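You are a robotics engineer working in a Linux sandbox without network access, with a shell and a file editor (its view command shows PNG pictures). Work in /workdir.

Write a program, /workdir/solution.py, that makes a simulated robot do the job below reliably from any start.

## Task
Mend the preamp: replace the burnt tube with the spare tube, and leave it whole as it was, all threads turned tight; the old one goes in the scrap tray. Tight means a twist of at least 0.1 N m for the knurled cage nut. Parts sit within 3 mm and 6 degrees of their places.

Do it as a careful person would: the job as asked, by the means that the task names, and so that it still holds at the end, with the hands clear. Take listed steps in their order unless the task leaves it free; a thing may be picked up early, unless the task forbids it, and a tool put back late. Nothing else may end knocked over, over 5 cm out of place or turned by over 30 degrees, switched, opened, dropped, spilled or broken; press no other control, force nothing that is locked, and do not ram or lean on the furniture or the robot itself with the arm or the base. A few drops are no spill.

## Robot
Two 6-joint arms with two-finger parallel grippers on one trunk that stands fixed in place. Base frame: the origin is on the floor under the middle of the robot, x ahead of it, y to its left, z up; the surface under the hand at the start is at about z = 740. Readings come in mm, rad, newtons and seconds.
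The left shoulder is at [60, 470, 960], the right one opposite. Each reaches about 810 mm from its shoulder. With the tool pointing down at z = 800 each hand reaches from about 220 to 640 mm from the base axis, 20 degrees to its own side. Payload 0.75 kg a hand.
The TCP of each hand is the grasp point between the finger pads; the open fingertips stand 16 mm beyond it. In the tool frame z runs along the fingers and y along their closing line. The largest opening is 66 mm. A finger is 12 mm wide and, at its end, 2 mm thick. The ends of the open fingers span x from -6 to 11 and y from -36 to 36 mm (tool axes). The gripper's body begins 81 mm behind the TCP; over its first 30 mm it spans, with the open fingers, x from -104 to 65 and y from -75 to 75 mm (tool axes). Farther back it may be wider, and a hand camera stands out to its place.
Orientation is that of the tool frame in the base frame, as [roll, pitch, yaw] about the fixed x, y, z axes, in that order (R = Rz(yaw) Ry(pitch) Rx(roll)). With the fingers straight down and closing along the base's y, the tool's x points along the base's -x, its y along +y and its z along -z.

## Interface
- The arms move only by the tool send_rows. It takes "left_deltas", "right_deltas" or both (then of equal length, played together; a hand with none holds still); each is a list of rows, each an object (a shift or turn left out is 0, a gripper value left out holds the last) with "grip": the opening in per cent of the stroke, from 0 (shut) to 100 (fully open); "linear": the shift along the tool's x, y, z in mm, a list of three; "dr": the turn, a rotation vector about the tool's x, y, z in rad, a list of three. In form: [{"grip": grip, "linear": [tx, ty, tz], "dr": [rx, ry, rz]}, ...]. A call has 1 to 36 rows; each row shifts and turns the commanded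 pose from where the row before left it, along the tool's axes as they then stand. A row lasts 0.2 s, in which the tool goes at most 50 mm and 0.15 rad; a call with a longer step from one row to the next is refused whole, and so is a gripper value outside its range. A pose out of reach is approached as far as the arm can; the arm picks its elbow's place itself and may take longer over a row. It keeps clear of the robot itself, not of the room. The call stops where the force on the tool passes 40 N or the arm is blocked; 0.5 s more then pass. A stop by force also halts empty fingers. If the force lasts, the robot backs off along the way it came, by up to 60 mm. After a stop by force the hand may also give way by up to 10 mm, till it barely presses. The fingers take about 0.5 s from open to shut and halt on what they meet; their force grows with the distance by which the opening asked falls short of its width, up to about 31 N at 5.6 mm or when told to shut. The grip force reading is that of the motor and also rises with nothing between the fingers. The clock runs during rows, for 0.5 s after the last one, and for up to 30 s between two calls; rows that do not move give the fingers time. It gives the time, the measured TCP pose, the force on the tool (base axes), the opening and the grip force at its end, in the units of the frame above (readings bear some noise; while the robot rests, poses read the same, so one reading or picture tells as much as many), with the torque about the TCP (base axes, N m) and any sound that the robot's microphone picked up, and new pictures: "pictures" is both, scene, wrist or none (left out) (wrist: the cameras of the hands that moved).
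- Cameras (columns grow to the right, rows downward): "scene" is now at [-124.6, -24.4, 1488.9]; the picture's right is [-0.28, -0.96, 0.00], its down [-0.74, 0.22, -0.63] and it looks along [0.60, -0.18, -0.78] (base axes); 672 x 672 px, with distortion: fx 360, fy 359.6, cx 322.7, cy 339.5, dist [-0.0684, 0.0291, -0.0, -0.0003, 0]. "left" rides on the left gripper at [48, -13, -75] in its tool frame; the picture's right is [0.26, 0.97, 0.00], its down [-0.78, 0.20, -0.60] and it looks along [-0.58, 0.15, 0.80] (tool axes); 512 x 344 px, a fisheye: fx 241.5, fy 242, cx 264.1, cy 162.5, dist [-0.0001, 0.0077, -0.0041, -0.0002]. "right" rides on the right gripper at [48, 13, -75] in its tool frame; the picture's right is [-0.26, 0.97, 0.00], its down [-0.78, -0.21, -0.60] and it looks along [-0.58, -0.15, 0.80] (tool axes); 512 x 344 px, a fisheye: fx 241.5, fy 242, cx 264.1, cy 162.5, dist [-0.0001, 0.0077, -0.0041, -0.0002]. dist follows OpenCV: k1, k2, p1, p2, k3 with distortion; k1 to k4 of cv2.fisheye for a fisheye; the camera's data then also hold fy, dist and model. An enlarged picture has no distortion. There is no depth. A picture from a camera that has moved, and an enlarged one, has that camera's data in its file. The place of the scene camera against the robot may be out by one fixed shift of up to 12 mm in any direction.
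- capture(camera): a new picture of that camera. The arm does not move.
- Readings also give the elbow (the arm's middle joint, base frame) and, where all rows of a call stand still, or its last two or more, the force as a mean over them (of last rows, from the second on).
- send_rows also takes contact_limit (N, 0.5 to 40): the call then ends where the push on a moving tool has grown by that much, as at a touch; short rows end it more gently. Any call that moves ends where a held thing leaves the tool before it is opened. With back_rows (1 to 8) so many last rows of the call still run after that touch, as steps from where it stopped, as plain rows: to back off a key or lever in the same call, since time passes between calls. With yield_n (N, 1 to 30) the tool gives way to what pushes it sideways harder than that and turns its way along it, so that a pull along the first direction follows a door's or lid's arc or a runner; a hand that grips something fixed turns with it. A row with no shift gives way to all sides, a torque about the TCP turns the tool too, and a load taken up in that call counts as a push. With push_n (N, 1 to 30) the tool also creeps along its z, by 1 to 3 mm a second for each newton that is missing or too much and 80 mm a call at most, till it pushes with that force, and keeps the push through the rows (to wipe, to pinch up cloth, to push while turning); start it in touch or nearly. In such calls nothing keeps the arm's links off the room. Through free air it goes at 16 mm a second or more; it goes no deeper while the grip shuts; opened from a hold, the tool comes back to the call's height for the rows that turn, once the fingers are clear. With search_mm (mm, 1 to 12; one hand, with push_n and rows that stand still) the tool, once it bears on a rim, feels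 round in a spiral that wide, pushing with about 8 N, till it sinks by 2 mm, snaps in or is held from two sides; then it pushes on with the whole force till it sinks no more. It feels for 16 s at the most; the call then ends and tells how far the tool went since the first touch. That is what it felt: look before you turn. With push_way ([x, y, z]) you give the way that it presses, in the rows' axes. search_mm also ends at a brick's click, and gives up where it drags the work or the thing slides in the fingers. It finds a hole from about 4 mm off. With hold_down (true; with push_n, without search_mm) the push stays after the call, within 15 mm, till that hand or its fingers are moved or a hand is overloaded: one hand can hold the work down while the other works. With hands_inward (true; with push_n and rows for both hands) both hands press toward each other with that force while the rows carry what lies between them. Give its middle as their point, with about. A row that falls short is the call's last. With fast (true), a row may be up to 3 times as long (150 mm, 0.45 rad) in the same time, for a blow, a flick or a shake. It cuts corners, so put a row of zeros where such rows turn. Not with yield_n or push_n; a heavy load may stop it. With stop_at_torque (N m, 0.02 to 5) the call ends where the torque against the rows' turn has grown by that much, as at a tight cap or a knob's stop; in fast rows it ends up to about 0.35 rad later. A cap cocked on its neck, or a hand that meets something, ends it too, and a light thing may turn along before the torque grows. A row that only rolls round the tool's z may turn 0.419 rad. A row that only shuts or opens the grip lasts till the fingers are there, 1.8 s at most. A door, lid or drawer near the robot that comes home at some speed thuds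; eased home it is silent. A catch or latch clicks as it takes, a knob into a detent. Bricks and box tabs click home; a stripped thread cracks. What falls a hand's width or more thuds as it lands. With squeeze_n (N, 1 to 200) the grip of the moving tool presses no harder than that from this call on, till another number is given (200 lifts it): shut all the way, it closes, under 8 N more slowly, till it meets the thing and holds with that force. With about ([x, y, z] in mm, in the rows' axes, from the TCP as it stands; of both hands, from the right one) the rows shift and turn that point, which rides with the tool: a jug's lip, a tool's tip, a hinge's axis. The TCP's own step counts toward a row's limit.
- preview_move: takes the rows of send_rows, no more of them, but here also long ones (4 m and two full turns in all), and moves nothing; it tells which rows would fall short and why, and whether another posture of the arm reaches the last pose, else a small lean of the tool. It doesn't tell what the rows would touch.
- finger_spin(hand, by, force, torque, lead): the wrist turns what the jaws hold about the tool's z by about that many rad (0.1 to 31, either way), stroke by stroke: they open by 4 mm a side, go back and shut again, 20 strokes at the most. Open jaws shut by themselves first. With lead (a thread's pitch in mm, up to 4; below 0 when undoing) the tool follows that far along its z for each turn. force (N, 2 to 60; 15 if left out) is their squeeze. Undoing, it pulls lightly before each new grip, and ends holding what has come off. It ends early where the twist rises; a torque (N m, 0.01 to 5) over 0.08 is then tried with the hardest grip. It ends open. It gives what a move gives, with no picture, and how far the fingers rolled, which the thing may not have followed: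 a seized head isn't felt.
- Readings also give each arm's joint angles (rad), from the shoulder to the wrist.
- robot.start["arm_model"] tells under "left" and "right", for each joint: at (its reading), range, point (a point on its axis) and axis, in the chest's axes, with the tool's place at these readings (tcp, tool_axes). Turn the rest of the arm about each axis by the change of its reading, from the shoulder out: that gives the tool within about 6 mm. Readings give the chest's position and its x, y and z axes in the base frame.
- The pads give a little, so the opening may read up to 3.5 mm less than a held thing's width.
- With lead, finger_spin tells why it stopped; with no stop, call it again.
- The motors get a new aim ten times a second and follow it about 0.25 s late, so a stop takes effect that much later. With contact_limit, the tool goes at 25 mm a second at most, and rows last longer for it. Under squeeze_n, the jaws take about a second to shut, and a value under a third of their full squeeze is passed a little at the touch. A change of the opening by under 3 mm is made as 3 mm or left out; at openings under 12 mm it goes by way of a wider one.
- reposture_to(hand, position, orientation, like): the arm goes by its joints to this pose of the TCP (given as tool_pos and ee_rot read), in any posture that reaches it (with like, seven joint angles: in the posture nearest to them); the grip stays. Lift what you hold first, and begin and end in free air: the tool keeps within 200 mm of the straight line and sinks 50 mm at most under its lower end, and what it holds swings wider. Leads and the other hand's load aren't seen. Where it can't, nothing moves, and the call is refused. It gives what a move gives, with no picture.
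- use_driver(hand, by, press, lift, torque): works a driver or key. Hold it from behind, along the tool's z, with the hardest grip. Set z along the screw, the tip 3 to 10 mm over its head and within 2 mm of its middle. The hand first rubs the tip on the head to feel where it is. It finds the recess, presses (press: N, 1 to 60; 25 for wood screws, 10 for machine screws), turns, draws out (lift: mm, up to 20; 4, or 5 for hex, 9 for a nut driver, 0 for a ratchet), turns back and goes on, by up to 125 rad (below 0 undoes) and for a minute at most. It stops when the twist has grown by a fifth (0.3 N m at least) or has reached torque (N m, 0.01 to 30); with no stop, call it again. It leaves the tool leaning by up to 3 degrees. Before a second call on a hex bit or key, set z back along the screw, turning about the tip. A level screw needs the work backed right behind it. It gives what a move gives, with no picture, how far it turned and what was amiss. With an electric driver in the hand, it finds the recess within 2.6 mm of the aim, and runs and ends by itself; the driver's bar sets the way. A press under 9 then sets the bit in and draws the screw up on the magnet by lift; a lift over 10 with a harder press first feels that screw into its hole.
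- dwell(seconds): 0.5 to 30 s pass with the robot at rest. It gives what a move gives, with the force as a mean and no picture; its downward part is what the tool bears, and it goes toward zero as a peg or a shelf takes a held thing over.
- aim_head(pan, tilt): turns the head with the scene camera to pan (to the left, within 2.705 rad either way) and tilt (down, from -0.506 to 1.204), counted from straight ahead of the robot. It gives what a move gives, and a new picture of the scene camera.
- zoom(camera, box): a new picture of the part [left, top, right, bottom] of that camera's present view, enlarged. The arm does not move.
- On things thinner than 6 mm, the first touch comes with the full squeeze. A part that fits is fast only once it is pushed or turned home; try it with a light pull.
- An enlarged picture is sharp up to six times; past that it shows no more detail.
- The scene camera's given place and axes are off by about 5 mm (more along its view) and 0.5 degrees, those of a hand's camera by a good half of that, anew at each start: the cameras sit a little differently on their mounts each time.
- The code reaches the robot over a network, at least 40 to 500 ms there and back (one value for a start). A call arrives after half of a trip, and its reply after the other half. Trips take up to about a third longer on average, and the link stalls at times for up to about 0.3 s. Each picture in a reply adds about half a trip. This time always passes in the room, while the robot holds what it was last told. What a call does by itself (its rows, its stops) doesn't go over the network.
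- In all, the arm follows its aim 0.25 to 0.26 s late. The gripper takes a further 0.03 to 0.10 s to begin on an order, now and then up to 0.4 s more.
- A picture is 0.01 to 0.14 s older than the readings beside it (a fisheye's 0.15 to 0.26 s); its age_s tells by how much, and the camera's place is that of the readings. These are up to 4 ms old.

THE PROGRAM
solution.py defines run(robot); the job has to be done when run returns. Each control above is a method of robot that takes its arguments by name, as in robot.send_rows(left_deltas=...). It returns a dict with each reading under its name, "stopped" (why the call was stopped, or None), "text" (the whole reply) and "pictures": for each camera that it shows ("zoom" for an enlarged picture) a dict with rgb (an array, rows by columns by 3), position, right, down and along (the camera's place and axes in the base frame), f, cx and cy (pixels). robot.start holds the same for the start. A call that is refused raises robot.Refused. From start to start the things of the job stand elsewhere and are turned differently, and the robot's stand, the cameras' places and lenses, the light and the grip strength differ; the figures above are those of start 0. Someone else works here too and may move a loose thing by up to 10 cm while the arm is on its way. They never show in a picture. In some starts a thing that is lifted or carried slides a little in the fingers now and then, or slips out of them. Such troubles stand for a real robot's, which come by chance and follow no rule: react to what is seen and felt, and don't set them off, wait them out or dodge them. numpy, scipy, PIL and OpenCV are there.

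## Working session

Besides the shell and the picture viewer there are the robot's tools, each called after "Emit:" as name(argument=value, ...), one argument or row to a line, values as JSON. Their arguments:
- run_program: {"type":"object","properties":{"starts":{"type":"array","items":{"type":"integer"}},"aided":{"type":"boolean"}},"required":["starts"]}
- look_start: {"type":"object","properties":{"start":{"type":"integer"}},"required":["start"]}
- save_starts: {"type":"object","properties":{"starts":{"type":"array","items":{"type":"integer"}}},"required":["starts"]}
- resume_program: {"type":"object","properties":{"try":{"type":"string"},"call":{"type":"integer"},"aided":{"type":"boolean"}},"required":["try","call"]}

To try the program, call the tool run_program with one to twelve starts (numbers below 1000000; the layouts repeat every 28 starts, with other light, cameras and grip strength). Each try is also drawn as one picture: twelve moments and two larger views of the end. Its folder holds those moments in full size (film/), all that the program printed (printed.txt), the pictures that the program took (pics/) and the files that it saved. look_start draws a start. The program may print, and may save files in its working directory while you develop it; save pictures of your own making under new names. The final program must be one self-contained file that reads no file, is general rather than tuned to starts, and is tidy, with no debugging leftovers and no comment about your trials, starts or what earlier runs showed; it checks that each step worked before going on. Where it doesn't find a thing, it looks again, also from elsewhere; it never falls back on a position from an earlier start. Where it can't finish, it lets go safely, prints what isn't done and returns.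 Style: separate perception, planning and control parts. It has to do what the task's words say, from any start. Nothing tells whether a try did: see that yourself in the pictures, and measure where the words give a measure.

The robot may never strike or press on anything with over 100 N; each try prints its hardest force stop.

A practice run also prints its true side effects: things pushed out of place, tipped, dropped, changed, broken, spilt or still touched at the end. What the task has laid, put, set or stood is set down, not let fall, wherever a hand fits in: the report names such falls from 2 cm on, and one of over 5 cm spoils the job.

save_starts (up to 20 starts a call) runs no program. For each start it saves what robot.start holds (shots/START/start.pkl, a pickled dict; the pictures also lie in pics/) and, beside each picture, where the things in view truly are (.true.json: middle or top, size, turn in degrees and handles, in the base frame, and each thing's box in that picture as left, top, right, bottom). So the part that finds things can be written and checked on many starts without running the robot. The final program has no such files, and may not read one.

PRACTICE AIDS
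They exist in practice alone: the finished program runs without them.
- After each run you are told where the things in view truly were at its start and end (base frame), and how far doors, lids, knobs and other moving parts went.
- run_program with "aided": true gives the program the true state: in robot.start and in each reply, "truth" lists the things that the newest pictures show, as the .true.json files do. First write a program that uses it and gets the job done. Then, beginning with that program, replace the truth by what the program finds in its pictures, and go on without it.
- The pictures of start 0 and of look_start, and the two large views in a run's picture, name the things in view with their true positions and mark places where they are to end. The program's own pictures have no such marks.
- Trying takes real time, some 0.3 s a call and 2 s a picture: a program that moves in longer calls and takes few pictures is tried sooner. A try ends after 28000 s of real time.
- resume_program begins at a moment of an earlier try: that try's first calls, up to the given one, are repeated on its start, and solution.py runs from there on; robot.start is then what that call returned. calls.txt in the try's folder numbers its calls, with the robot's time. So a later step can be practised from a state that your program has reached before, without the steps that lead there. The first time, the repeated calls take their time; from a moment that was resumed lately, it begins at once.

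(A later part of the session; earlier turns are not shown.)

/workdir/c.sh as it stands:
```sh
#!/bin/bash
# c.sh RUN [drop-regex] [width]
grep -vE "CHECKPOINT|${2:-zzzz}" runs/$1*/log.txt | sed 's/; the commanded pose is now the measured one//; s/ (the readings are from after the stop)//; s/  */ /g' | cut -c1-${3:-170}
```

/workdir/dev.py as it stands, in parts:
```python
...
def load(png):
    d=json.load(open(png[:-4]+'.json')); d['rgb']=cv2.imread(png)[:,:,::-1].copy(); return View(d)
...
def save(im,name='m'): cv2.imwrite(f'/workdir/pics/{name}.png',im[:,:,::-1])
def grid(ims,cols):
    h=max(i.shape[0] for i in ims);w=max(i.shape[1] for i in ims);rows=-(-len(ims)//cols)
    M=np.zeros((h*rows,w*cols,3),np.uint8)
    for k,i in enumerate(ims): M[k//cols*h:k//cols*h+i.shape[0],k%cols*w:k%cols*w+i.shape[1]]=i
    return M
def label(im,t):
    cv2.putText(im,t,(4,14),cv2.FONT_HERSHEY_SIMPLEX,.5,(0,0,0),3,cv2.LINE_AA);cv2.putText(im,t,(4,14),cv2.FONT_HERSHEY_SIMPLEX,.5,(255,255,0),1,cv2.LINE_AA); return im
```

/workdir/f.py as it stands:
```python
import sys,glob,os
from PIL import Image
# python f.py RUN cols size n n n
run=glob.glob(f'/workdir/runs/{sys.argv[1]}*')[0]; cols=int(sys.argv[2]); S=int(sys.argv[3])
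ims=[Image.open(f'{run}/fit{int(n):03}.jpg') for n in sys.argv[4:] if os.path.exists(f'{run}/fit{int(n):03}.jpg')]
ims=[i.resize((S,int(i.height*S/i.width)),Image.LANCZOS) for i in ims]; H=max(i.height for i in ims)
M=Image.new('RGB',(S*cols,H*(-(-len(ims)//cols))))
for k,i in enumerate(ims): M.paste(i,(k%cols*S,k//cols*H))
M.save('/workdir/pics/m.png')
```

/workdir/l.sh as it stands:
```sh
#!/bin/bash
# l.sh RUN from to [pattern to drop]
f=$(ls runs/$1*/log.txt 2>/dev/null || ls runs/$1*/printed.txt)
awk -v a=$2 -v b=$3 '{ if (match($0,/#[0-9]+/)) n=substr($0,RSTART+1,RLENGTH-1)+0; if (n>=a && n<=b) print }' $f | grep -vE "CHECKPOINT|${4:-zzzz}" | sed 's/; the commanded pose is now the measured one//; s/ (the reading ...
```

Emit:
run_program(
  starts=[68,69,84,85,86,87,88,89,90,91,92,93],
  aided=true,
)

```text
start 68: the program ran to its end; ended at 458 s after 286 calls; force stops 0; side effects: none; picture: runs/044_start68/film.png
truly, at the start (base frame, mm): clamp bar middle [457.0, 160.0, 868.0], turned -90.0 degrees; tube cage middle [457.0, 160.0, 841.0], turned -90.0 degrees; left tube middle [457.0, 207.0, 830.0], turned -90.0 degrees; spare tube middle [316.0, 296.0, 754.0], turned -110.0 degrees; right tube middle [457.0, 113.0, 830.0], turned -90.0 degrees; knurled cage nut middle [457.0, 248.0, 881.0], turned -90.0 degrees; knurled cage nut middle [457.0, 72.0, 881.0], turned -90.0 degrees; burnt tube middle [457.0, 160.0, 830.0], turned -90.0 degrees; scrap tray top [460.0, -67.0, 744.0], turned -92.0 degrees; scrap tray middle [460.0, -67.0, 753.0], turned -92.0 degrees; tube stand middle [424.0, 347.0, 749.0], turned -111.0 degrees; tube preamp middle [495.0, 160.0, 811.0], turned -90.0 degrees
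truly, at the end (base frame, mm): clamp bar middle [485.0, 160.0, 801.0], turned -90.0 degrees; tube cage middle [445.0, 582.0, 790.0], turned -180.0 degrees; left tube middle [457.0, 207.0, 830.0], turned -90.0 degrees; spare tube middle [316.0, 296.0, 754.0], turned -110.0 degrees; right tube middle [457.0, 113.0, 830.0], turned -90.0 degrees; knurled cage nut middle [505.0, 237.0, 796.0], turned 47.0 degrees; knurled cage nut middle [330.0, 108.0, 746.0], turned 129.0 degrees; burnt tube middle [457.0, 160.0, 830.0], turned -90.0 degrees; scrap tray top [460.0, -67.0, 744.0], turned -92.0 degrees; tube stand middle [424.0, 347.0, 749.0], turned -111.0 degrees
take the left nut off: the left nut has been dropped on purpose.
take the clamp bar off: the clamp bar has been dropped on purpose.
take the left nut off: no hand can carry the left nut.
take the left nut off: no hand can carry the left nut.
take the left nut off: no hand can carry the left nut.
take the left nut off: no hand can carry the left nut.
LEFT 8

start 69: the program ran to its end; ended at 1679 s after 1159 calls; force stops 1, the hardest at 40 N; side effects: none; picture: runs/044_start69/film.png
truly, at the start (base frame, mm): clamp bar middle [457.0, 110.0, 868.0], turned -90.0 degrees; tube cage middle [457.0, 110.0, 841.0], turned -90.0 degrees; left tube middle [457.0, 157.0, 830.0], turned -90.0 degrees; spare tube middle [420.0, 335.0, 754.0], turned 129.0 degrees; right tube middle [457.0, 63.0, 830.0], turned -90.0 degrees; knurled cage nut middle [457.0, 198.0, 881.0], turned -90.0 degrees; knurled cage nut middle [457.0, 22.0, 881.0], turned -90.0 degrees; burnt tube middle [457.0, 110.0, 830.0], turned -90.0 degrees; scrap tray top [417.0, -140.0, 744.0], turned -62.0 degrees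; tube stand middle [302.0, 199.0, 749.0], turned -91.0 degrees; tube preamp middle [495.0, 110.0, 811.0], turned -90.0 degrees; scrap tray middle [417.0, -140.0, 753.0], turned -62.0 degrees; preamp leaflet middle [726.0, 185.0, 873.0], turned -94.0 degrees
truly, at the end (base frame, mm): clamp bar middle [454.0, 111.0, 868.0], turned -91.0 degrees; tube cage middle [455.0, 109.0, 841.0], turned -91.0 degrees; left tube middle [455.0, 157.0, 830.0], turned -91.0 degrees; spare tube middle [454.0, 110.0, 830.0], turned 151.0 degrees; right tube middle [453.0, 63.0, 830.0], turned -91.0 degrees; knurled cage nut middle [456.0, 198.0, 881.0], turned -43.0 degrees; knurled cage nut middle [452.0, 22.0, 881.0], turned -28.0 degrees; burnt tube middle [419.0, -141.0, 758.0], turned 34.0 degrees; scrap tray top [418.0, -140.0, 744.0], turned -62.0 degrees
take the right nut off: the right nut has been dropped on purpose.
lay the burnt tube in the scrap tray: the tube has been dropped on
screw the right nut tight: the right nut does not come tight.
LEFT 0

start 84: the program ran to its end; ended at 1458 s after 846 calls; force stops 0; side effects: none; picture: runs/044_start84/film.png
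truly, at the start (base frame, mm): clamp bar middle [357.0, -40.0, 868.0], turned -90.0 degrees; tube cage middle [357.0, -40.0, 841.0], turned -90.0 degrees; left tube middle [357.0, 7.0, 830.0], turned -90.0 degrees; spare tube middle [206.0, 57.0, 754.0], turned 8.0 degrees; right tube middle [357.0, -87.0, 830.0], turned -90.0 degrees; knurled cage nut middle [357.0, 48.0, 881.0], turned -90.0 degrees; knurled cage nut middle [357.0, -128.0, 881.0], turned -90.0 degrees; burnt tube middle [357.0, -40.0, 830.0], turned -90.0 degrees; scrap tray top [463.0, -255.0, 744.0], turned -96.0 degrees; tube preamp middle [395.0, -40.0, 811.0], turned -90.0 degrees; tube stand middle [429.0, 227.0, 749.0], turned -117.0 degrees; preamp leaflet middle [670.0, 56.0, 873.0], turned -102.0 degrees; scrap tray middle [463.0, -255.0, 753.0], turned -96.0 degrees
truly, at the end (base frame, mm): clamp bar middle [357.0, -41.0, 868.0], turned -90.0 degrees; tube cage middle [356.0, -40.0, 841.0], turned -90.0 degrees; left tube middle [356.0, 7.0, 830.0], turned -90.0 degrees; spare tube middle [356.0, -40.0, 830.0], turned -152.0 degrees; right tube middle [356.0, -87.0, 830.0], turned -90.0 degrees; knurled cage nut middle [356.0, 48.0, 881.0], turned -35.0 degrees; knurled cage nut middle [356.0, -128.0, 881.0], turned 30.0 degrees; burnt tube middle [468.0, -253.0, 758.0], turned -10.0 degrees; scrap tray top [463.0, -255.0, 744.0], turned -96.0 degrees; purple t-shirt middle [392.0, 634.0, 766.0], its own corners (two of the hem, then the upper outer ends) [[410.0, 626.0, 741.0], [376.0, 685.0, 741.0], [354.0, 721.0, 745.0], [458.0, 561.0, 741.0]], the middle of its top edge [391.0, 749.0, 741.0], 24% lying open
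take the right nut off: the right nut has been dropped on purpose.
take the cage off: the cage has been dropped on purpose.
fit the cage: the cage has slipped out of the fingers.
screw the right nut tight: the thread of the right nut does not ta
LEFT 0

start 85: the program ran to its end; ended at 954 s after 612 calls; force stops 0; side effects: none; picture: runs/044_start85/film.png
truly, at the start (base frame, mm): clamp bar middle [407.0, 60.0, 868.0], turned -90.0 degrees; tube cage middle [407.0, 60.0, 841.0], turned -90.0 degrees; left tube middle [407.0, 107.0, 830.0], turned -90.0 degrees; spare tube middle [347.0, 368.0, 754.0], turned -138.0 degrees; right tube middle [407.0, 13.0, 830.0], turned -90.0 degrees; knurled cage nut middle [407.0, 148.0, 881.0], turned -90.0 degrees; knurled cage nut middle [407.0, -28.0, 881.0], turned -90.0 degrees; burnt tube middle [407.0, 60.0, 830.0], turned -90.0 degrees; scrap tray top [455.0, -174.0, 744.0], turned -77.0 degrees; tube stand middle [418.0, 239.0, 749.0], turned -53.0 degrees; tube preamp middle [445.0, 60.0, 811.0], turned -90.0 degrees; scrap tray middle [455.0, -174.0, 753.0], turned -77.0 degrees; preamp leaflet middle [717.0, 111.0, 873.0], turned -71.0 degrees
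truly, at the end (base frame, mm): clamp bar middle [407.0, 60.0, 868.0], turned -90.0 degrees; tube cage middle [664.0, 546.0, 768.0], turned 60.0 degrees; left tube middle [407.0, 107.0, 830.0], turned -90.0 degrees; spare tube middle [407.0, 60.0, 830.0], turned 153.0 degrees; right tube middle [407.0, 13.0, 830.0], turned -90.0 degrees; knurled cage nut middle [299.0, 197.0, 746.0], turned 87.0 degrees; knurled cage nut middle [300.0, -103.0, 746.0], turned -129.0 degrees; burnt tube middle [451.0, -166.0, 758.0], turned -164.0 degrees; scrap tray top [455.0, -174.0, 744.0], turned -77.0 degrees; purple t-shirt middle [444.0, 734.0, 761.0], its own corners (two of the hem, then the upper outer ends) [[465.0, 731.0, 741.0], [426.0, 786.0, 741.0], [404.0, 822.0, 746.0], [510.0, 660.0, 741.0]], the middle of its top edge [442.0, 850.0, 741.0], 25% lying open
fit the spare tube: the spare tube has been dropped on purpose.
fit the cage: the cage has been dropped on purpose.
find where the cage fell: the cage was not found.
fit the cage: the cage was not found.
fit the cage: the cage was not found.
fit the cage: the cage was not found.
LEFT 3

start 86: the program ran to its end; ended at 2136 s after 1300 calls; force stops 0; side effects: none; picture: runs/044_start86/film.png
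truly, at the start (base frame, mm): clamp bar middle [457.0, 60.0, 868.0], turned -90.0 degrees; tube cage middle [457.0, 60.0, 841.0], turned -90.0 degrees; left tube middle [457.0, 107.0, 830.0], turned -90.0 degrees; spare tube middle [440.0, 367.0, 754.0], turned 161.0 degrees; right tube middle [457.0, 13.0, 830.0], turned -90.0 degrees; knurled cage nut middle [457.0, 148.0, 881.0], turned -90.0 degrees; knurled cage nut middle [457.0, -28.0, 881.0], turned -90.0 degrees; burnt tube middle [457.0, 60.0, 830.0], turned -90.0 degrees; scrap tray top [490.0, -152.0, 744.0], turned -123.0 degrees; scrap tray middle [490.0, -152.0, 753.0], turned -123.0 degrees; tube preamp middle [495.0, 60.0, 811.0], turned -90.0 degrees; tube stand middle [424.0, 236.0, 749.0], turned -60.0 degrees
truly, at the end (base frame, mm): clamp bar middle [456.0, 60.0, 868.0], turned -90.0 degrees; tube cage middle [457.0, 60.0, 841.0], turned -90.0 degrees; left tube middle [457.0, 107.0, 830.0], turned -90.0 degrees; spare tube middle [457.0, 60.0, 830.0], turned 152.0 degrees; right tube middle [457.0, 13.0, 830.0], turned -90.0 degrees; knurled cage nut middle [457.0, 148.0, 881.0], turned -50.0 degrees; knurled cage nut middle [457.0, -28.0, 881.0], turned -119.0 degrees; burnt tube middle [471.0, -172.0, 758.0], turned 147.0 degrees; scrap tray top [488.0, -156.0, 744.0], turned -123.0 degrees; purple t-shirt middle [492.0, 734.0, 766.0], its own corners (two of the hem, then the upper outer ends) [[510.0, 727.0, 741.0], [475.0, 785.0, 741.0], [454.0, 821.0, 745.0], [558.0, 661.0, 741.0]], the middle of its top edge [491.0, 849.0, 741.0], 24% lying open
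take the right nut off: the right nut has been dropped on purpose.
take the right nut off: the right nut has been dropped on purpose.
fit the clamp bar: the clamp bar has been dropped on purpose.
take the clamp bar off: the clamp bar is not where it was.
take the clamp bar off: the clamp bar is not where it was.
take the clamp bar off: the clamp bar is not where it was.
LEFT 0

start 87: the program ran to its end; ended at 1738 s after 1058 calls; force stops 0; side effects: none; picture: runs/044_start87/film.png
truly, at the start (base frame, mm): clamp bar middle [457.0, 60.0, 868.0], turned -90.0 degrees; tube cage middle [457.0, 60.0, 841.0], turned -90.0 degrees; left tube middle [457.0, 107.0, 830.0], turned -90.0 degrees; spare tube middle [347.0, 63.0, 754.0], turned -9.0 degrees; right tube middle [457.0, 13.0, 830.0], turned -90.0 degrees; knurled cage nut middle [457.0, 148.0, 881.0], turned -90.0 degrees; knurled cage nut middle [457.0, -28.0, 881.0], turned -90.0 degrees; burnt tube middle [457.0, 60.0, 830.0], turned -90.0 degrees; scrap tray top [424.0, -205.0, 744.0], turned -52.0 degrees; tube stand middle [298.0, 246.0, 749.0], turned -87.0 degrees; scrap tray middle [424.0, -205.0, 753.0], turned -52.0 degrees; tube preamp middle [495.0, 60.0, 811.0], turned -90.0 degrees; preamp leaflet middle [733.0, 116.0, 873.0], turned -96.0 degrees
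truly, at the end (base frame, mm): clamp bar middle [456.0, 60.0, 868.0], turned -90.0 degrees; tube cage middle [457.0, 60.0, 841.0], turned -91.0 degrees; left tube middle [457.0, 107.0, 830.0], turned -90.0 degrees; spare tube middle [457.0, 60.0, 830.0], turned 155.0 degrees; right tube middle [456.0, 13.0, 830.0], turned -90.0 degrees; knurled cage nut middle [457.0, 148.0, 881.0], turned -67.0 degrees; knurled cage nut middle [411.0, 432.0, 750.0], turned 0.0 degrees; burnt tube middle [428.0, -203.0, 758.0], turned 56.0 degrees; scrap tray top [424.0, -205.0, 744.0], turned -52.0 degrees; purple t-shirt middle [492.0, 734.0, 766.0], its own corners (two of the hem, then the upper outer ends) [[510.0, 726.0, 741.0], [476.0, 785.0, 741.0], [454.0, 821.0, 745.0], [558.0, 661.0, 741.0]], the middle of its top edge [492.0, 849.0, 741.0], 24% lying open
take the right nut off: the right nut has been dropped on purpose.
fit the spare tube: the spare tube has been dropped on purpose.
screw the right nut tight: the right nut has been dropped on purpo
screw the right nut tight: the thread of the right nut does not ta
screw the right nut tight: the thread of the right nut does not ta
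screw the right nut tight: the thread of the right nut does not ta
LEFT 1

start 88: the program ran to its end; ended at 587 s after 376 calls; force stops 0; side effects: none; picture: runs/044_start88/film.png
truly, at the start (base frame, mm): clamp bar middle [407.0, 60.0, 868.0], turned -90.0 degrees; tube cage middle [407.0, 60.0, 841.0], turned -90.0 degrees; left tube middle [407.0, 107.0, 830.0], turned -90.0 degrees; spare tube middle [543.0, 279.0, 754.0], turned 82.0 degrees; right tube middle [407.0, 13.0, 830.0], turned -90.0 degrees; knurled cage nut middle [407.0, 148.0, 881.0], turned -90.0 degrees; knurled cage nut middle [407.0, -28.0, 881.0], turned -90.0 degrees; burnt tube middle [407.0, 60.0, 830.0], turned -90.0 degrees; scrap tray top [383.0, -178.0, 744.0], turned -68.0 degrees; scrap tray middle [383.0, -178.0, 753.0], turned -68.0 degrees; tube stand middle [309.0, 214.0, 749.0], turned -88.0 degrees; tube preamp middle [445.0, 60.0, 811.0], turned -90.0 degrees
truly, at the end (base frame, mm): clamp bar middle [391.0, 461.0, 744.0], turned -120.0 degrees; tube cage middle [632.0, 639.0, 790.0], turned 60.0 degrees; left tube middle [407.0, 107.0, 830.0], turned -90.0 degrees; spare tube middle [543.0, 279.0, 754.0], turned 82.0 degrees; right tube middle [407.0, 13.0, 830.0], turned -90.0 degrees; knurled cage nut middle [478.0, 433.0, 746.0], turned -124.0 degrees; knurled cage nut middle [539.0, -220.0, 746.0], turned 171.0 degrees; burnt tube middle [381.0, -170.0, 758.0], turned -151.0 degrees; scrap tray top [383.0, -178.0, 744.0], turned -68.0 degrees; purple t-shirt middle [442.0, 734.0, 766.0], its own corners (two of the hem, then the upper outer ends) [[460.0, 726.0, 741.0], [426.0, 785.0, 741.0], [404.0, 821.0, 745.0], [508.0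, 661.0, 741.0]], the middle of its top edge [442.0, 849.0, 741.0], 24% lying open
take the cage off: the cage has been dropped on purpose.
fit the spare tube: the spare tube is not between the fingers.
fit the spare tube: the spare tube is not between the fingers.
fit the spare tube: the spare tube is not between the fingers.
fit the spare tube: the spare tube is not between the fingers.
fit the spare tube: the spare tube is not between the fingers.
LEFT 5

start 89: the program ran to its end; ended at 955 s after 766 calls; force stops 0; side effects: pa burnt was dropped, not set down; picture: runs/044_start89/film.png
truly, at the start (base frame, mm): clamp bar middle [407.0, 60.0, 868.0], turned -90.0 degrees; tube cage middle [407.0, 60.0, 841.0], turned -90.0 degrees; left tube middle [407.0, 107.0, 830.0], turned -90.0 degrees; spare tube middle [298.0, 188.0, 754.0], turned -137.0 degrees; right tube middle [407.0, 13.0, 830.0], turned -90.0 degrees; knurled cage nut middle [407.0, 148.0, 881.0], turned -90.0 degrees; knurled cage nut middle [407.0, -28.0, 881.0], turned -90.0 degrees; burnt tube middle [407.0, 60.0, 830.0], turned -90.0 degrees; scrap tray top [410.0, -167.0, 744.0], turned -86.0 degrees; tube preamp middle [445.0, 60.0, 811.0], turned -90.0 degrees; tube stand middle [421.0, 244.0, 749.0], turned -77.0 degrees; scrap tray middle [410.0, -167.0, 753.0], turned -86.0 degrees; preamp leaflet middle [678.0, 165.0, 873.0], turned -91.0 degrees
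truly, at the end (base frame, mm): clamp bar middle [412.0, 404.0, 744.0], turned -150.0 degrees; tube cage middle [442.0, 551.0, 790.0], turned -180.0 degrees; left tube middle [407.0, 107.0, 830.0], turned -90.0 degrees; spare tube middle [409.0, -167.0, 758.0], turned -1.0 degrees; right tube middle [406.0, 13.0, 830.0], turned -90.0 degrees; knurled cage nut middle [502.0, 343.0, 746.0], turned -110.0 degrees; knurled cage nut middle [294.0, -74.0, 746.0], turned 113.0 degrees; burnt tube middle [437.0, 88.0, 804.0], turned -4.0 degrees; scrap tray top [410.0, -167.0, 744.0], turned -86.0 degrees; purple t-shirt middle [442.0, 734.0, 766.0], its own corners (two of the hem, then the upper outer ends) [[460.0, 726.0, 741.0], [426.0, 785.0, 741.0], [404.0, 821.0, 745.0], [508.0, 661.0, 741.0]], the middle of its top edge [442.0, 849.0, 741.0], 24% lying open
lay the burnt tube in the scrap tray: the tube has been dropped on
lay the burnt tube in the scrap tray: the tube has been dropped on
find where the tube fell: the tube was not found.
fit the spare tube: the spare tube is not where it was.
fit the spare tube: the spare tube was not found.
fit the spare tube: the spare tube was not found.
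LEFT 5

start 90: the program ran to its end; ended at 998 s after 625 calls; force stops 1, the hardest at 40 N; side effects: none; picture: runs/044_start90/film.png
truly, at the start (base frame, mm): clamp bar middle [457.0, -40.0, 868.0], turned -90.0 degrees; tube cage middle [457.0, -40.0, 841.0], turned -90.0 degrees; left tube middle [457.0, 7.0, 830.0], turned -90.0 degrees; spare tube middle [301.0, -60.0, 754.0], turned -73.0 degrees; right tube middle [457.0, -87.0, 830.0], turned -90.0 degrees; knurled cage nut middle [457.0, 48.0, 881.0], turned -90.0 degrees; knurled cage nut middle [457.0, -128.0, 881.0], turned -90.0 degrees; burnt tube middle [457.0, -40.0, 830.0], turned -90.0 degrees; scrap tray top [430.0, -237.0, 744.0], turned -85.0 degrees; scrap tray middle [430.0, -237.0, 753.0], turned -85.0 degrees; tube preamp middle [495.0, -40.0, 811.0], turned -90.0 degrees; tube stand middle [430.0, 232.0, 749.0], turned -105.0 degrees; preamp leaflet middle [743.0, -153.0, 873.0], turned -96.0 degrees
truly, at the end (base frame, mm): clamp bar middle [456.0, -39.0, 868.0], turned -91.0 degrees; tube cage middle [456.0, -39.0, 841.0], turned -90.0 degrees; left tube middle [456.0, 8.0, 830.0], turned -91.0 degrees; spare tube middle [456.0, -39.0, 830.0], turned 161.0 degrees; right tube middle [456.0, -86.0, 830.0], turned -91.0 degrees; knurled cage nut middle [457.0, 49.0, 881.0], turned 134.0 degrees; knurled cage nut middle [455.0, -127.0, 881.0], turned -28.0 degrees; burnt tube middle [436.0, -232.0, 758.0], turned -6.0 degrees; scrap tray top [430.0, -237.0, 744.0], turned -85.0 degrees; purple t-shirt middle [492.0, 634.0, 766.0], its own corners (two of the hem, then the upper outer ends) [[510.0, 627.0, 741.0], [476.0, 685.0, 741.0], [454.0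, 721.0, 745.0], [558.0, 561.0, 741.0]], the middle of its top edge [491.0, 749.0, 741.0], 24% lying open
fit the clamp bar: the clamp bar is not where it was.
LEFT 0

start 91: the program ran to its end; ended at 760 s after 459 calls; force stops 0; side effects: pa burnt was dropped, not set down; picture: runs/044_start91/film.png
truly, at the start (base frame, mm): clamp bar middle [407.0, 10.0, 868.0], turned -90.0 degrees; tube cage middle [407.0, 10.0, 841.0], turned -90.0 degrees; left tube middle [407.0, 57.0, 830.0], turned -90.0 degrees; spare tube middle [325.0, 94.0, 754.0], turned 169.0 degrees; right tube middle [407.0, -37.0, 830.0], turned -90.0 degrees; knurled cage nut middle [407.0, 98.0, 881.0], turned -90.0 degrees; knurled cage nut middle [407.0, -78.0, 881.0], turned -90.0 degrees; burnt tube middle [407.0, 10.0, 830.0], turned -90.0 degrees; scrap tray top [412.0, -220.0, 744.0], turned -93.0 degrees; tube preamp middle [445.0, 10.0, 811.0], turned -90.0 degrees; scrap tray middle [412.0, -220.0, 753.0], turned -93.0 degrees; tube stand middle [348.0, 245.0, 749.0], turned -67.0 degrees; preamp leaflet middle [693.0, 41.0, 873.0], turned -100.0 degrees
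truly, at the end (base frame, mm): clamp bar middle [440.0, 346.0, 744.0], turned 150.0 degrees; tube cage middle [409.0, 493.0, 790.0], turned -180.0 degrees; left tube middle [407.0, 57.0, 830.0], turned -90.0 degrees; spare tube middle [413.0, -201.0, 758.0], turned -8.0 degrees; right tube middle [406.0, -37.0, 830.0], turned -90.0 degrees; knurled cage nut middle [470.0, 229.0, 746.0], turned -140.0 degrees; knurled cage nut middle [293.0, -103.0, 746.0], turned 84.0 degrees; burnt tube middle [327.0, -13.0, 754.0], turned 92.0 degrees; scrap tray top [412.0, -220.0, 744.0], turned -93.0 degrees; purple t-shirt middle [442.0, 684.0, 766.0], its own corners (two of the hem, then the upper outer ends) [[460.0, 676.0, 741.0], [426.0, 735.0, 741.0], [404.0, 771.0, 745.0], [508.0, 611.0, 741.0]], the middle of its top edge [442.0, 799.0, 741.0], 24% lying open
take the right nut off: the right nut has been dropped on purpose.
lay the burnt tube in the scrap tray: the tube has been dropped on
fit the spare tube: the spare tube is not where it was.
fit the spare tube: the spare tube is not where it was.
fit the spare tube: the spare tube is not where it was.
fit the spare tube: the spare tube is not where it was.
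LEFT 5

start 92: the program ran to its end; ended at 1565 s after 896 calls; force stops 1, the hardest at 40 N; side effects: none; picture: runs/044_start92/film.png
truly, at the start (base frame, mm): clamp bar middle [457.0, 110.0, 868.0], turned -90.0 degrees; tube cage middle [457.0, 110.0, 841.0], turned -90.0 degrees; left tube middle [457.0, 157.0, 830.0], turned -90.0 degrees; spare tube middle [368.0, 334.0, 754.0], turned 16.0 degrees; right tube middle [457.0, 63.0, 830.0], turned -90.0 degrees; knurled cage nut middle [457.0, 198.0, 881.0], turned -90.0 degrees; knurled cage nut middle [457.0, 22.0, 881.0], turned -90.0 degrees; burnt tube middle [457.0, 110.0, 830.0], turned -90.0 degrees; scrap tray top [588.0, -146.0, 744.0], turned -74.0 degrees; purple t-shirt middle [492.0, 784.0, 766.0], its own corners (two of the hem, then the upper outer ends) [[510.0, 776.0, 741.0], [476.0, 835.0, 741.0], [454.0, 871.0, 745.0], [558.0, 711.0, 741.0]], the middle of its top edge [492.0, 899.0, 741.0], 24% lying open; tube preamp middle [495.0, 110.0, 811.0], turned -90.0 degrees; scrap tray middle [588.0, -146.0, 753.0], turned -74.0 degrees
truly, at the end (base frame, mm): clamp bar middle [452.0, 111.0, 868.0], turned -93.0 degrees; tube cage middle [452.0, 112.0, 841.0], turned -93.0 degrees; left tube middle [454.0, 159.0, 830.0], turned -93.0 degrees; spare tube middle [452.0, 112.0, 830.0], turned 152.0 degrees; right tube middle [449.0, 65.0, 830.0], turned -93.0 degrees; knurled cage nut middle [456.0, 200.0, 881.0], turned -116.0 degrees; knurled cage nut middle [447.0, 24.0, 881.0], turned 53.0 degrees; burnt tube middle [589.0, -146.0, 758.0], turned 163.0 degrees; scrap tray top [588.0, -146.0, 744.0], turned -74.0 degrees
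take the right nut off: the right nut has been dropped on purpose.
take the left nut off: the left nut has been dropped on purpose.
screw the left nut tight: the thread of the left nut does not take
LEFT 0

start 93: the program ran to its end; ended at 921 s after 633 calls; force stops 0; side effects: pa chassis was pushed out of place; picture: runs/044_start93/film.png
truly, at the start (base frame, mm): clamp bar middle [457.0, 110.0, 868.0], turned -90.0 degrees; tube cage middle [457.0, 110.0, 841.0], turned -90.0 degrees; left tube middle [457.0, 157.0, 830.0], turned -90.0 degrees; spare tube middle [351.0, 93.0, 754.0], turned -54.0 degrees; right tube middle [457.0, 63.0, 830.0], turned -90.0 degrees; knurled cage nut middle [457.0, 198.0, 881.0], turned -90.0 degrees; knurled cage nut middle [457.0, 22.0, 881.0], turned -90.0 degrees; burnt tube middle [457.0, 110.0, 830.0], turned -90.0 degrees; scrap tray top [401.0, -108.0, 744.0], turned -129.0 degrees; tube stand middle [330.0, 312.0, 749.0], turned -103.0 degrees; scrap tray middle [401.0, -108.0, 753.0], turned -129.0 degrees; tube preamp middle [495.0, 110.0, 811.0], turned -90.0 degrees
truly, at the end (base frame, mm): clamp bar middle [409.0, 97.0, 868.0], turned -60.0 degrees; tube cage middle [408.0, 97.0, 841.0], turned -60.0 degrees; left tube middle [385.0, 138.0, 830.0], turned -60.0 degrees; spare tube middle [409.0, 97.0, 830.0], turned -178.0 degrees; right tube middle [432.0, 56.0, 830.0], turned -60.0 degrees; knurled cage nut middle [364.0, 173.0, 881.0], turned 24.0 degrees; knurled cage nut middle [453.0, 21.0, 881.0], turned -11.0 degrees; burnt tube middle [398.0, -115.0, 758.0], turned -174.0 degrees; scrap tray top [401.0, -108.0, 744.0], turned -129.0 degrees; tube stand middle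 [330.0, 312.0, 749.0], turned -103.0 degrees
screw the right nut tight: the preamp is not where it was.
LEFT 0
```

```bash
cd /workdir
grep -n "=====\|Setback" runs/044_start93/log.txt | cut -c1-150; ./c.sh 044_start93 'zzz' 170 | awk '/fasten right nut/{f=1} f' | grep -v "fit#\|settle" | head -90
```

```text
1:===== orient
30:===== remove right nut
83:===== remove left nut
135:===== remove cage
154:===== remove clamp bar
173:===== scrap
210:===== fit spare tube
251:===== fit clamp bar
289:===== fit cage
330:===== fasten left nut
411:===== fasten right nut
477:Setback while trying to screw the right nut tight: the preamp is not where it was.
478:===== recover
483:===== fasten right nut
537:===== leave
===== fasten right nut
 #483 t703 plan_carry right nut l 0.5: [500. 312. 756.] lean 0 az -180 camdn e1.6 r0.0 -> [320. 105. 756.] lean 0 az -180 camdn e1.7 r0.0
 #485 t708 go left [500. 312. 811.] miss [-1.2 -0.6 -0.9] [ 0.2 0.2 -0. ] q [ 0.35 0.57 1.6 0.01 0.93 -0.69]
 #487 t709 locate True [right nut: est-true [-0.9 -0.1 0. ] tilt 0.0/0 yaw 30.1/-77.0 true [500.0, 309.0, 746.0]]
 #488 t710 glide True miss [-0.3 0.6 0.3] [ 0. 0.2 -0.1] F [-13.2 5.7 4.9]
 #490 t711 locate True [right nut: est-true [-1.1 0.1 0. ] tilt 0.0/0 yaw 30.1/-77.0 true [500.0, 309.0, 746.0]]
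 #491 t713 glide True miss [-0.9 -0.1 -0.2] [-0.1 0.1 0.1] F [ 4.1 -1.2 4.5]
 #495 t717 clasp open 19.0 sq 29.5 [right nut: est-true [-1.1 1.1 0. ] tilt 0.0/0 yaw 30.1/-77.0 true [500.0, 308.0, 746.0]]
 #496 t719 glide True miss [0.1 0.2 0.4] [ 0. -0. 0.2] F [-2.1 0.1 -8.4]
 wide n=53 s=0.55 [ 0.8 -1.2 -2. ] [-0.2 0.1 0. ]
 #498 t720 measure_hold True open 19.0 [right nut: est-true [-1.5 1. 0.5] tilt 0.8/0 yaw -60.2/-77.0 true [501.0, 307.0, 790.0]]
 #499 t728 go left [457. 28. 928.] miss [ 1. 1.2 -0.3] [ 0.2 0. -0. ] q [0.85 0.82 0.74 0.02 1.39 2.8 ]
 #501 t730 measure_hold True open 19.0 [right nut: est-true [ 0.3 -0.3 0.8] tilt 8.5/8 yaw 111.1/94.0 true [453.0, 23.0, 915.0]]
 #503 t731 glide True miss [-0.4 0.9 1.6] [ 0.2 -0. 0.1] F [-22. 23.9 -4.6]
 #505 t732 measure_hold True open 19.0 [right nut: est-true [-0.8 -0.7 1. ] tilt 6.6/6 yaw 111.1/94.0 true [458.0, 23.0, 892.0]]
 #514 t741 glide True miss [ 1.2 -0. -2.1] [0. 0. 0.1] F [-5.7 6.2 2.9]
 #515 t742 press [-0. -0. -5.] -> 3.7 open 19.0 F [-12.1 13.6 6.4]
 #516 t744 press [0. 0. 3.] -> 9.7 open 19.0 F [ 2. -2. -6.6]
 #517 t745 press [0. 0. 3.] -> 13.3 open 19.0 F [ 17.9 -19.2 -0.1]
 #518 t746 roll 0.00 -> 2.80 open 19.0 T 0.03 pos [463.01 21.66 917.47]
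 #519 t747 glide True miss [ 1.4 -0.4 2. ] [-0.3 -0.3 -0.1] F [-5.1 6.5 1.4]
 wide n=53 s=0.81 [ 0.8 -2. 3.1] [5.1 2.5 0.2]
 #521 t748 measure_hold True open 19.0 [right nut: est-true [-0.4 -0.6 1.1] tilt 1.5/1 yaw 111.6/98.0 true [456.0, 23.0, 895.0]]
 #530 t757 glide True miss [-0.8 -0.8 -4.8] [ 0.6 0.4 -0.2] F [ 23.7 -26.3 2.7]
 #531 t758 press [-0. -0. -6.5] -> 1.6 open 18.7 F [ 6. -7.2 16. ]
 #532 send_rows: stopped in row 21 (left hand): the torque grew by the amount asked []
 #532 t766 roll -5.60 -> -1.56 open 18.7 T 0.10 pos [457.47 25.78 892.22]
 #533 t768 roll -1.24 -> -2.78 open 18.2 T -0.06 pos [456.82 27.18 891.53]
 #534 t769 press [0. 0. 3.] -> 3.6 open 18.5 F [ 1. -0.8 -11.9]
 #535 t771 press [0. 0. 3.] -> 1.1 open 18.2 F [ -2.4 3.5 -18.8]
 #536 t772 press [0. 0. 4.5] -> 0.4 open 18.2 F [ -7. 10.6 -23.2]
 #537 t773 glide True miss [ 1.4 -0.4 -3.6] [-0.7 0.2 -0.3] F [-0.7 -0.6 8.8]
 #538 t777 roll 5.57 -> 2.79 open 29.3 T 0.03 pos [453.64 27.65 894.1 ]
 #547 t785 clasp open 18.5 sq 30.0 [right nut: est-true [ 0.2 -0.2 0.1] tilt 0.0/0 yaw -0.8/152.0 true [455.0, 23.0, 886.0]]
 #548 t789 roll -5.61 -> -2.79 open 18.2 T 0.00 pos [456.5 27.19 892.45]
 #549 t793 roll 5.59 -> 2.79 open 29.3 T 0.02 pos [455.67 28.26 894.26]
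 #552 t796 clasp open 18.5 sq 29.8 [right nut: est-true [0.9 0. 0.2] tilt 0.0/0 yaw -1.1/-174.0 true [453.0, 23.0, 885.0]]
 #553 t801 roll -5.60 -> -2.79 open 18.2 T -0.03 pos [455.13 27.35 893.31]
 #554 t804 roll 5.59 -> 2.79 open 29.3 T 0.01 pos [455.11 28.61 893.11]
 #557 t807 clasp open 18.5 sq 29.7 [right nut: est-true [0.8 0.2 0.3] tilt 0.0/0 yaw -1.5/-138.0 true [452.0, 23.0, 884.0]]
 #558 t813 roll -5.60 -> -2.79 open 18.2 T 0.01 pos [452.9 27.53 892.17]
 #559 send_rows: stopped in row 16 (left hand): the arm was blocked (hand on something outside) []
 #559 t816 roll 5.59 -> 1.85 open 33.1 T -1.00 pos [460.36 33.46 891.58]
Setback while trying to screw the right nut tight: the preamp is not where it was.
===== recover
 #563 t825 go left [ 250. 550. 1080.] miss [-20. -2.1 -13.6] [-1.8 0.2 2.7] q [-0.35 -0.47 1.9 -0.02 1.65 -0.4 ]
 #567 t827 find_preamp True [412.05 100.74 740. ] yaw 29.77 offset [3.4 3.54 0. ] fix [1.1 2.7 5.3] [-0.2 0.1 0. ]
===== fasten right nut
 #569 t834 go left [455. 26. 948.] miss [ 2.9 -4.3 12.7] [-0.9 -0.5 0.7] q [0.86 0.78 0.77 0.02 1.39 2.78]
 #572 t836 glide True miss [-1.4 1.2 5.6] [-0.1 0. 0.2] F [-20.8 23.3 -4.9]
 #575 t839 glide True miss [0.2 0.9 2.3] [-0.1 -0.1 0.1] F [-15.7 19.1 1.1]
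 #582 t846 clasp open 18.7 sq 30.4 [right nut: est-true [-0.7 -0.1 -0.6] tilt 0.0/0 yaw 29.8/-94.0 true [453.0, 21.0, 884.0]]
 #583 t851 roll -5.60 -> -2.79 open 18.2 T -0.01 pos [455.06 25.12 895.71]
 #584 t854 roll 5.59 -> 2.79 open 29.3 T 0.00 pos [456.25 23.67 896.71]
 #590 t860 clasp open 18.2 sq 29.9 [right nut: est-true [-0.5 -0.4 -0.5] tilt 0.0/0 yaw 29.8/-66.0 true [453.0, 21.0, 883.0]]
 #591 t866 roll -5.59 -> -2.80 open 18.2 T 0.01 pos [455.11 25.04 892.18]
 #592 t870 roll 5.60 -> 2.79 open 29.3 T 0.00 pos [455.71 25.76 893.95]
 #596 t873 clasp open 18.2 sq 30.4 [right nut: est-true [-0.7 -0.5 -0.3] tilt 0.0/0 yaw 29.8/-31.0 true [453.0, 21.0, 882.0]]
 #597 t875 roll -2.10 -> 0.71 open 18.5 T -0.01 pos [455.32 25.54 893.45]
 #598 t876 wind 0.51 T 0.046 open 18.2 sq 30.4 pos [455.41 25.54 893.37]
 #599 t877 wind 0.31 T 0.086 open 18.0 sq 30.3 pos [454.9 25.87 893.53]
 #600 t878 wind 0.11 T 0.057 open 18.0 sq 30.4 pos [455.14 25.86 893.63]
 #601 t880 wind -0.09 T -0.011 open 18.0 sq 29.8 pos [455.41 25.69 893.77]
 #602 t881 wind -0.29 T 0.052 open 18.0 sq 30.0 pos [455.42 25.53 893.79]
 #603 t882 wind -0.49 T 0.099 open 18.2 sq 29.1 pos [455.5 25.5 894. ]
 #604 t883 wind -0.69 T 0.079 open 18.2 sq 29.7 pos [455.38 25.55 893.97]
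 #605 t884 wind -0.89 T 0.063 open 18.5 sq 30.3 pos [455.52 25.43 894.11]
 #606 t885 wind -1.09 T 0.085 open 18.5 sq 30.3 pos [455.51 25.42 894.12]
 #607 t886 wind -1.29 T 0.055 open 18.5 sq 29.8 pos [455.49 25.4 894.12]
 #608 t888 wind -1.49 T 0.067 open 18.7 sq 30.1 pos [455.49 25.32 894.14]
 #609 t889 wind -1.69 T 0.060 open 18.7 sq 30.2 pos [455.67 25.08 894.13]
 #610 t890 wind -1.89 T 0.045 open 18.7 sq 30.1 pos [455.53 25.13 893.94]
 #611 t891 wind -2.09 T 0.066 open 18.5 sq 29.4 pos [455.38 25.18 893.99]
 #612 t892 wind -2.29 T 0.072 open 18.5 sq 30.3 pos [455.51 25.01 894.16]
 #613 t894 wind -2.49 T 0.040 open 18.2 sq 30.1 pos [455.51 24.99 894.16]
 #614 t895 wind -2.68 T 0.090 open 18.2 sq 29.9 pos [455.22 24.84 894.47]
 #615 t899 roll 5.48 -> 2.78 open 29.3 T 0.02 pos [455.57 24.67 894. ]
 #619 t902 clasp open 18.7 sq 30.3 [right nut: est-true [-0.4 -0.5 0. ] tilt 0.0/0 yaw 29.9/13.0 true [453.0, 21.0, 881.0]]
 #620 t903 wind 2.60 T 0.178 open 19.0 sq 29.8 pos [454.94 26.48 891.53]
 #621 t904 wind 2.41 T 0.248 open 19.2 sq 30.1 pos [454.96 26.96 891.6 ]
 #622 t906 roll 0.39 -> 2.79 open 29.3 T 0.01 pos [455.68 26.79 893.58]
 #626 t909 clasp open 18.7 sq 29.8 [right nut: est-true [-0.3 -0.7 0. ] tilt 0.0/0 yaw 29.8/-6.0 true [453.0, 21.0, 881.0]]
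 #627 t910 wind 2.66 T 0.179 open 18.2 sq 29.8 pos [455.13 25.46 891.34]
 #628 t912 wind 2.51 T 0.312 open 18.5 sq 30.1 pos [455.02 25.39 891.57]
 #630 t914 glide True miss [ 2. -2.2 4.3] [-0.8 -0.7 0. ] F [ 3.4 -2.5 -6.3]
 #632 t916 measure_seat [0.4 0.1 0.5] [ 0.2 0.2 -0. ] [right nut: est-true [-0.7 -0.4 0. ] tilt 0.0/0 yaw 29.7/-11.0 true [453.0, 21.0, 881.0]]
===== leave
 #633 t921 go left [ 250. 550. 1080.] miss [ 1.5 -0.7 -2.8] [ 0. 0.7 -0. ] q [-0.42 -0.54 1.99 0.02 1.64 -0.41]
```

```bash
cd /workdir && W=200 ./l.sh 044_start93 552 566; ls runs/044_start93/pics | awk -F_ '$1>=550 && $1<=566' | tr '\n' ' '; ls runs/044_start93/film | head -20; python f.py 044_start93 3 450 555 561 562
```

```text
 #552 t796 clasp open 18.5 sq 29.8 [right nut: est-true [0.9 0. 0.2] tilt 0.0/0 yaw -1.1/-174.0 true [453.0, 23.0, 885.0]]
 #553 t801 roll -5.60 -> -2.79 open 18.2 T -0.03 pos [455.13 27.35 893.31]
 #554 t804 roll 5.59 -> 2.79 open 29.3 T 0.01 pos [455.11 28.61 893.11]
 fit#556 register n=279 s=0.82 [-0.8 0.2 0.2] [ 0. 0. -0.3]
 #556 t805 settle [-0.1 -0.2 0.4] [ 1.2 1.1 -0.1]
 #557 t807 clasp open 18.5 sq 29.7 [right nut: est-true [0.8 0.2 0.3] tilt 0.0/0 yaw -1.5/-138.0 true [452.0, 23.0, 884.0]]
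 #558 t813 roll -5.60 -> -2.79 open 18.2 T 0.01 pos [452.9 27.53 892.17]
 #559 send_rows: stopped in row 16 (left hand): the arm was blocked (hand on something outside) []
 #559 t816 roll 5.59 -> 1.85 open 33.1 T -1.00 pos [460.36 33.46 891.58]
 fit#561 register n=271 s=0.16 [ 1.2 -1.5 0.4] [0. 0.1 1.3]
 fit#561 register n=243 s=0.28 [ 8.4 -2.1 0.2] [-0. 0.1 -1.8]
Setback while trying to screw the right nut tight: the preamp is not where it was.
===== recover
 #563 t825 go left [ 250. 550. 1080.] miss [-20. -2.1 -13.6] [-1.8 0.2 2.7] q [-0.35 -0.47 1.9 -0.02 1.65 -0.4 ]
565_zoom.json 565_zoom.png 566_left.json 566_left.png 00_0s.png
01_27s.png
02_72s.png
03_126s.png
04_194s.png
05_299s.png
06_404s.png
07_518s.png
08_626s.png
09_741s.png
10_826s.png
11_921s.png
```

```bash
cd /workdir && python - <<'E'
from dev import *
ims=[]
for n in (547,551,556,561):
    f=[f for f in sorted(glob.glob('runs/044_start93/fit*.pkl')) if int(f[-7:-4])<=n][-1]
    v=pickle.load(open(f,'rb'))[0]; ims.append(label(cv2.resize(v.rgb[20:250,110:420],None,fx=2,fy=2,interpolation=cv2.INTER_CUBIC),f[-10:]))
save(grid(ims,2))
E
```

```text
(no output)
```

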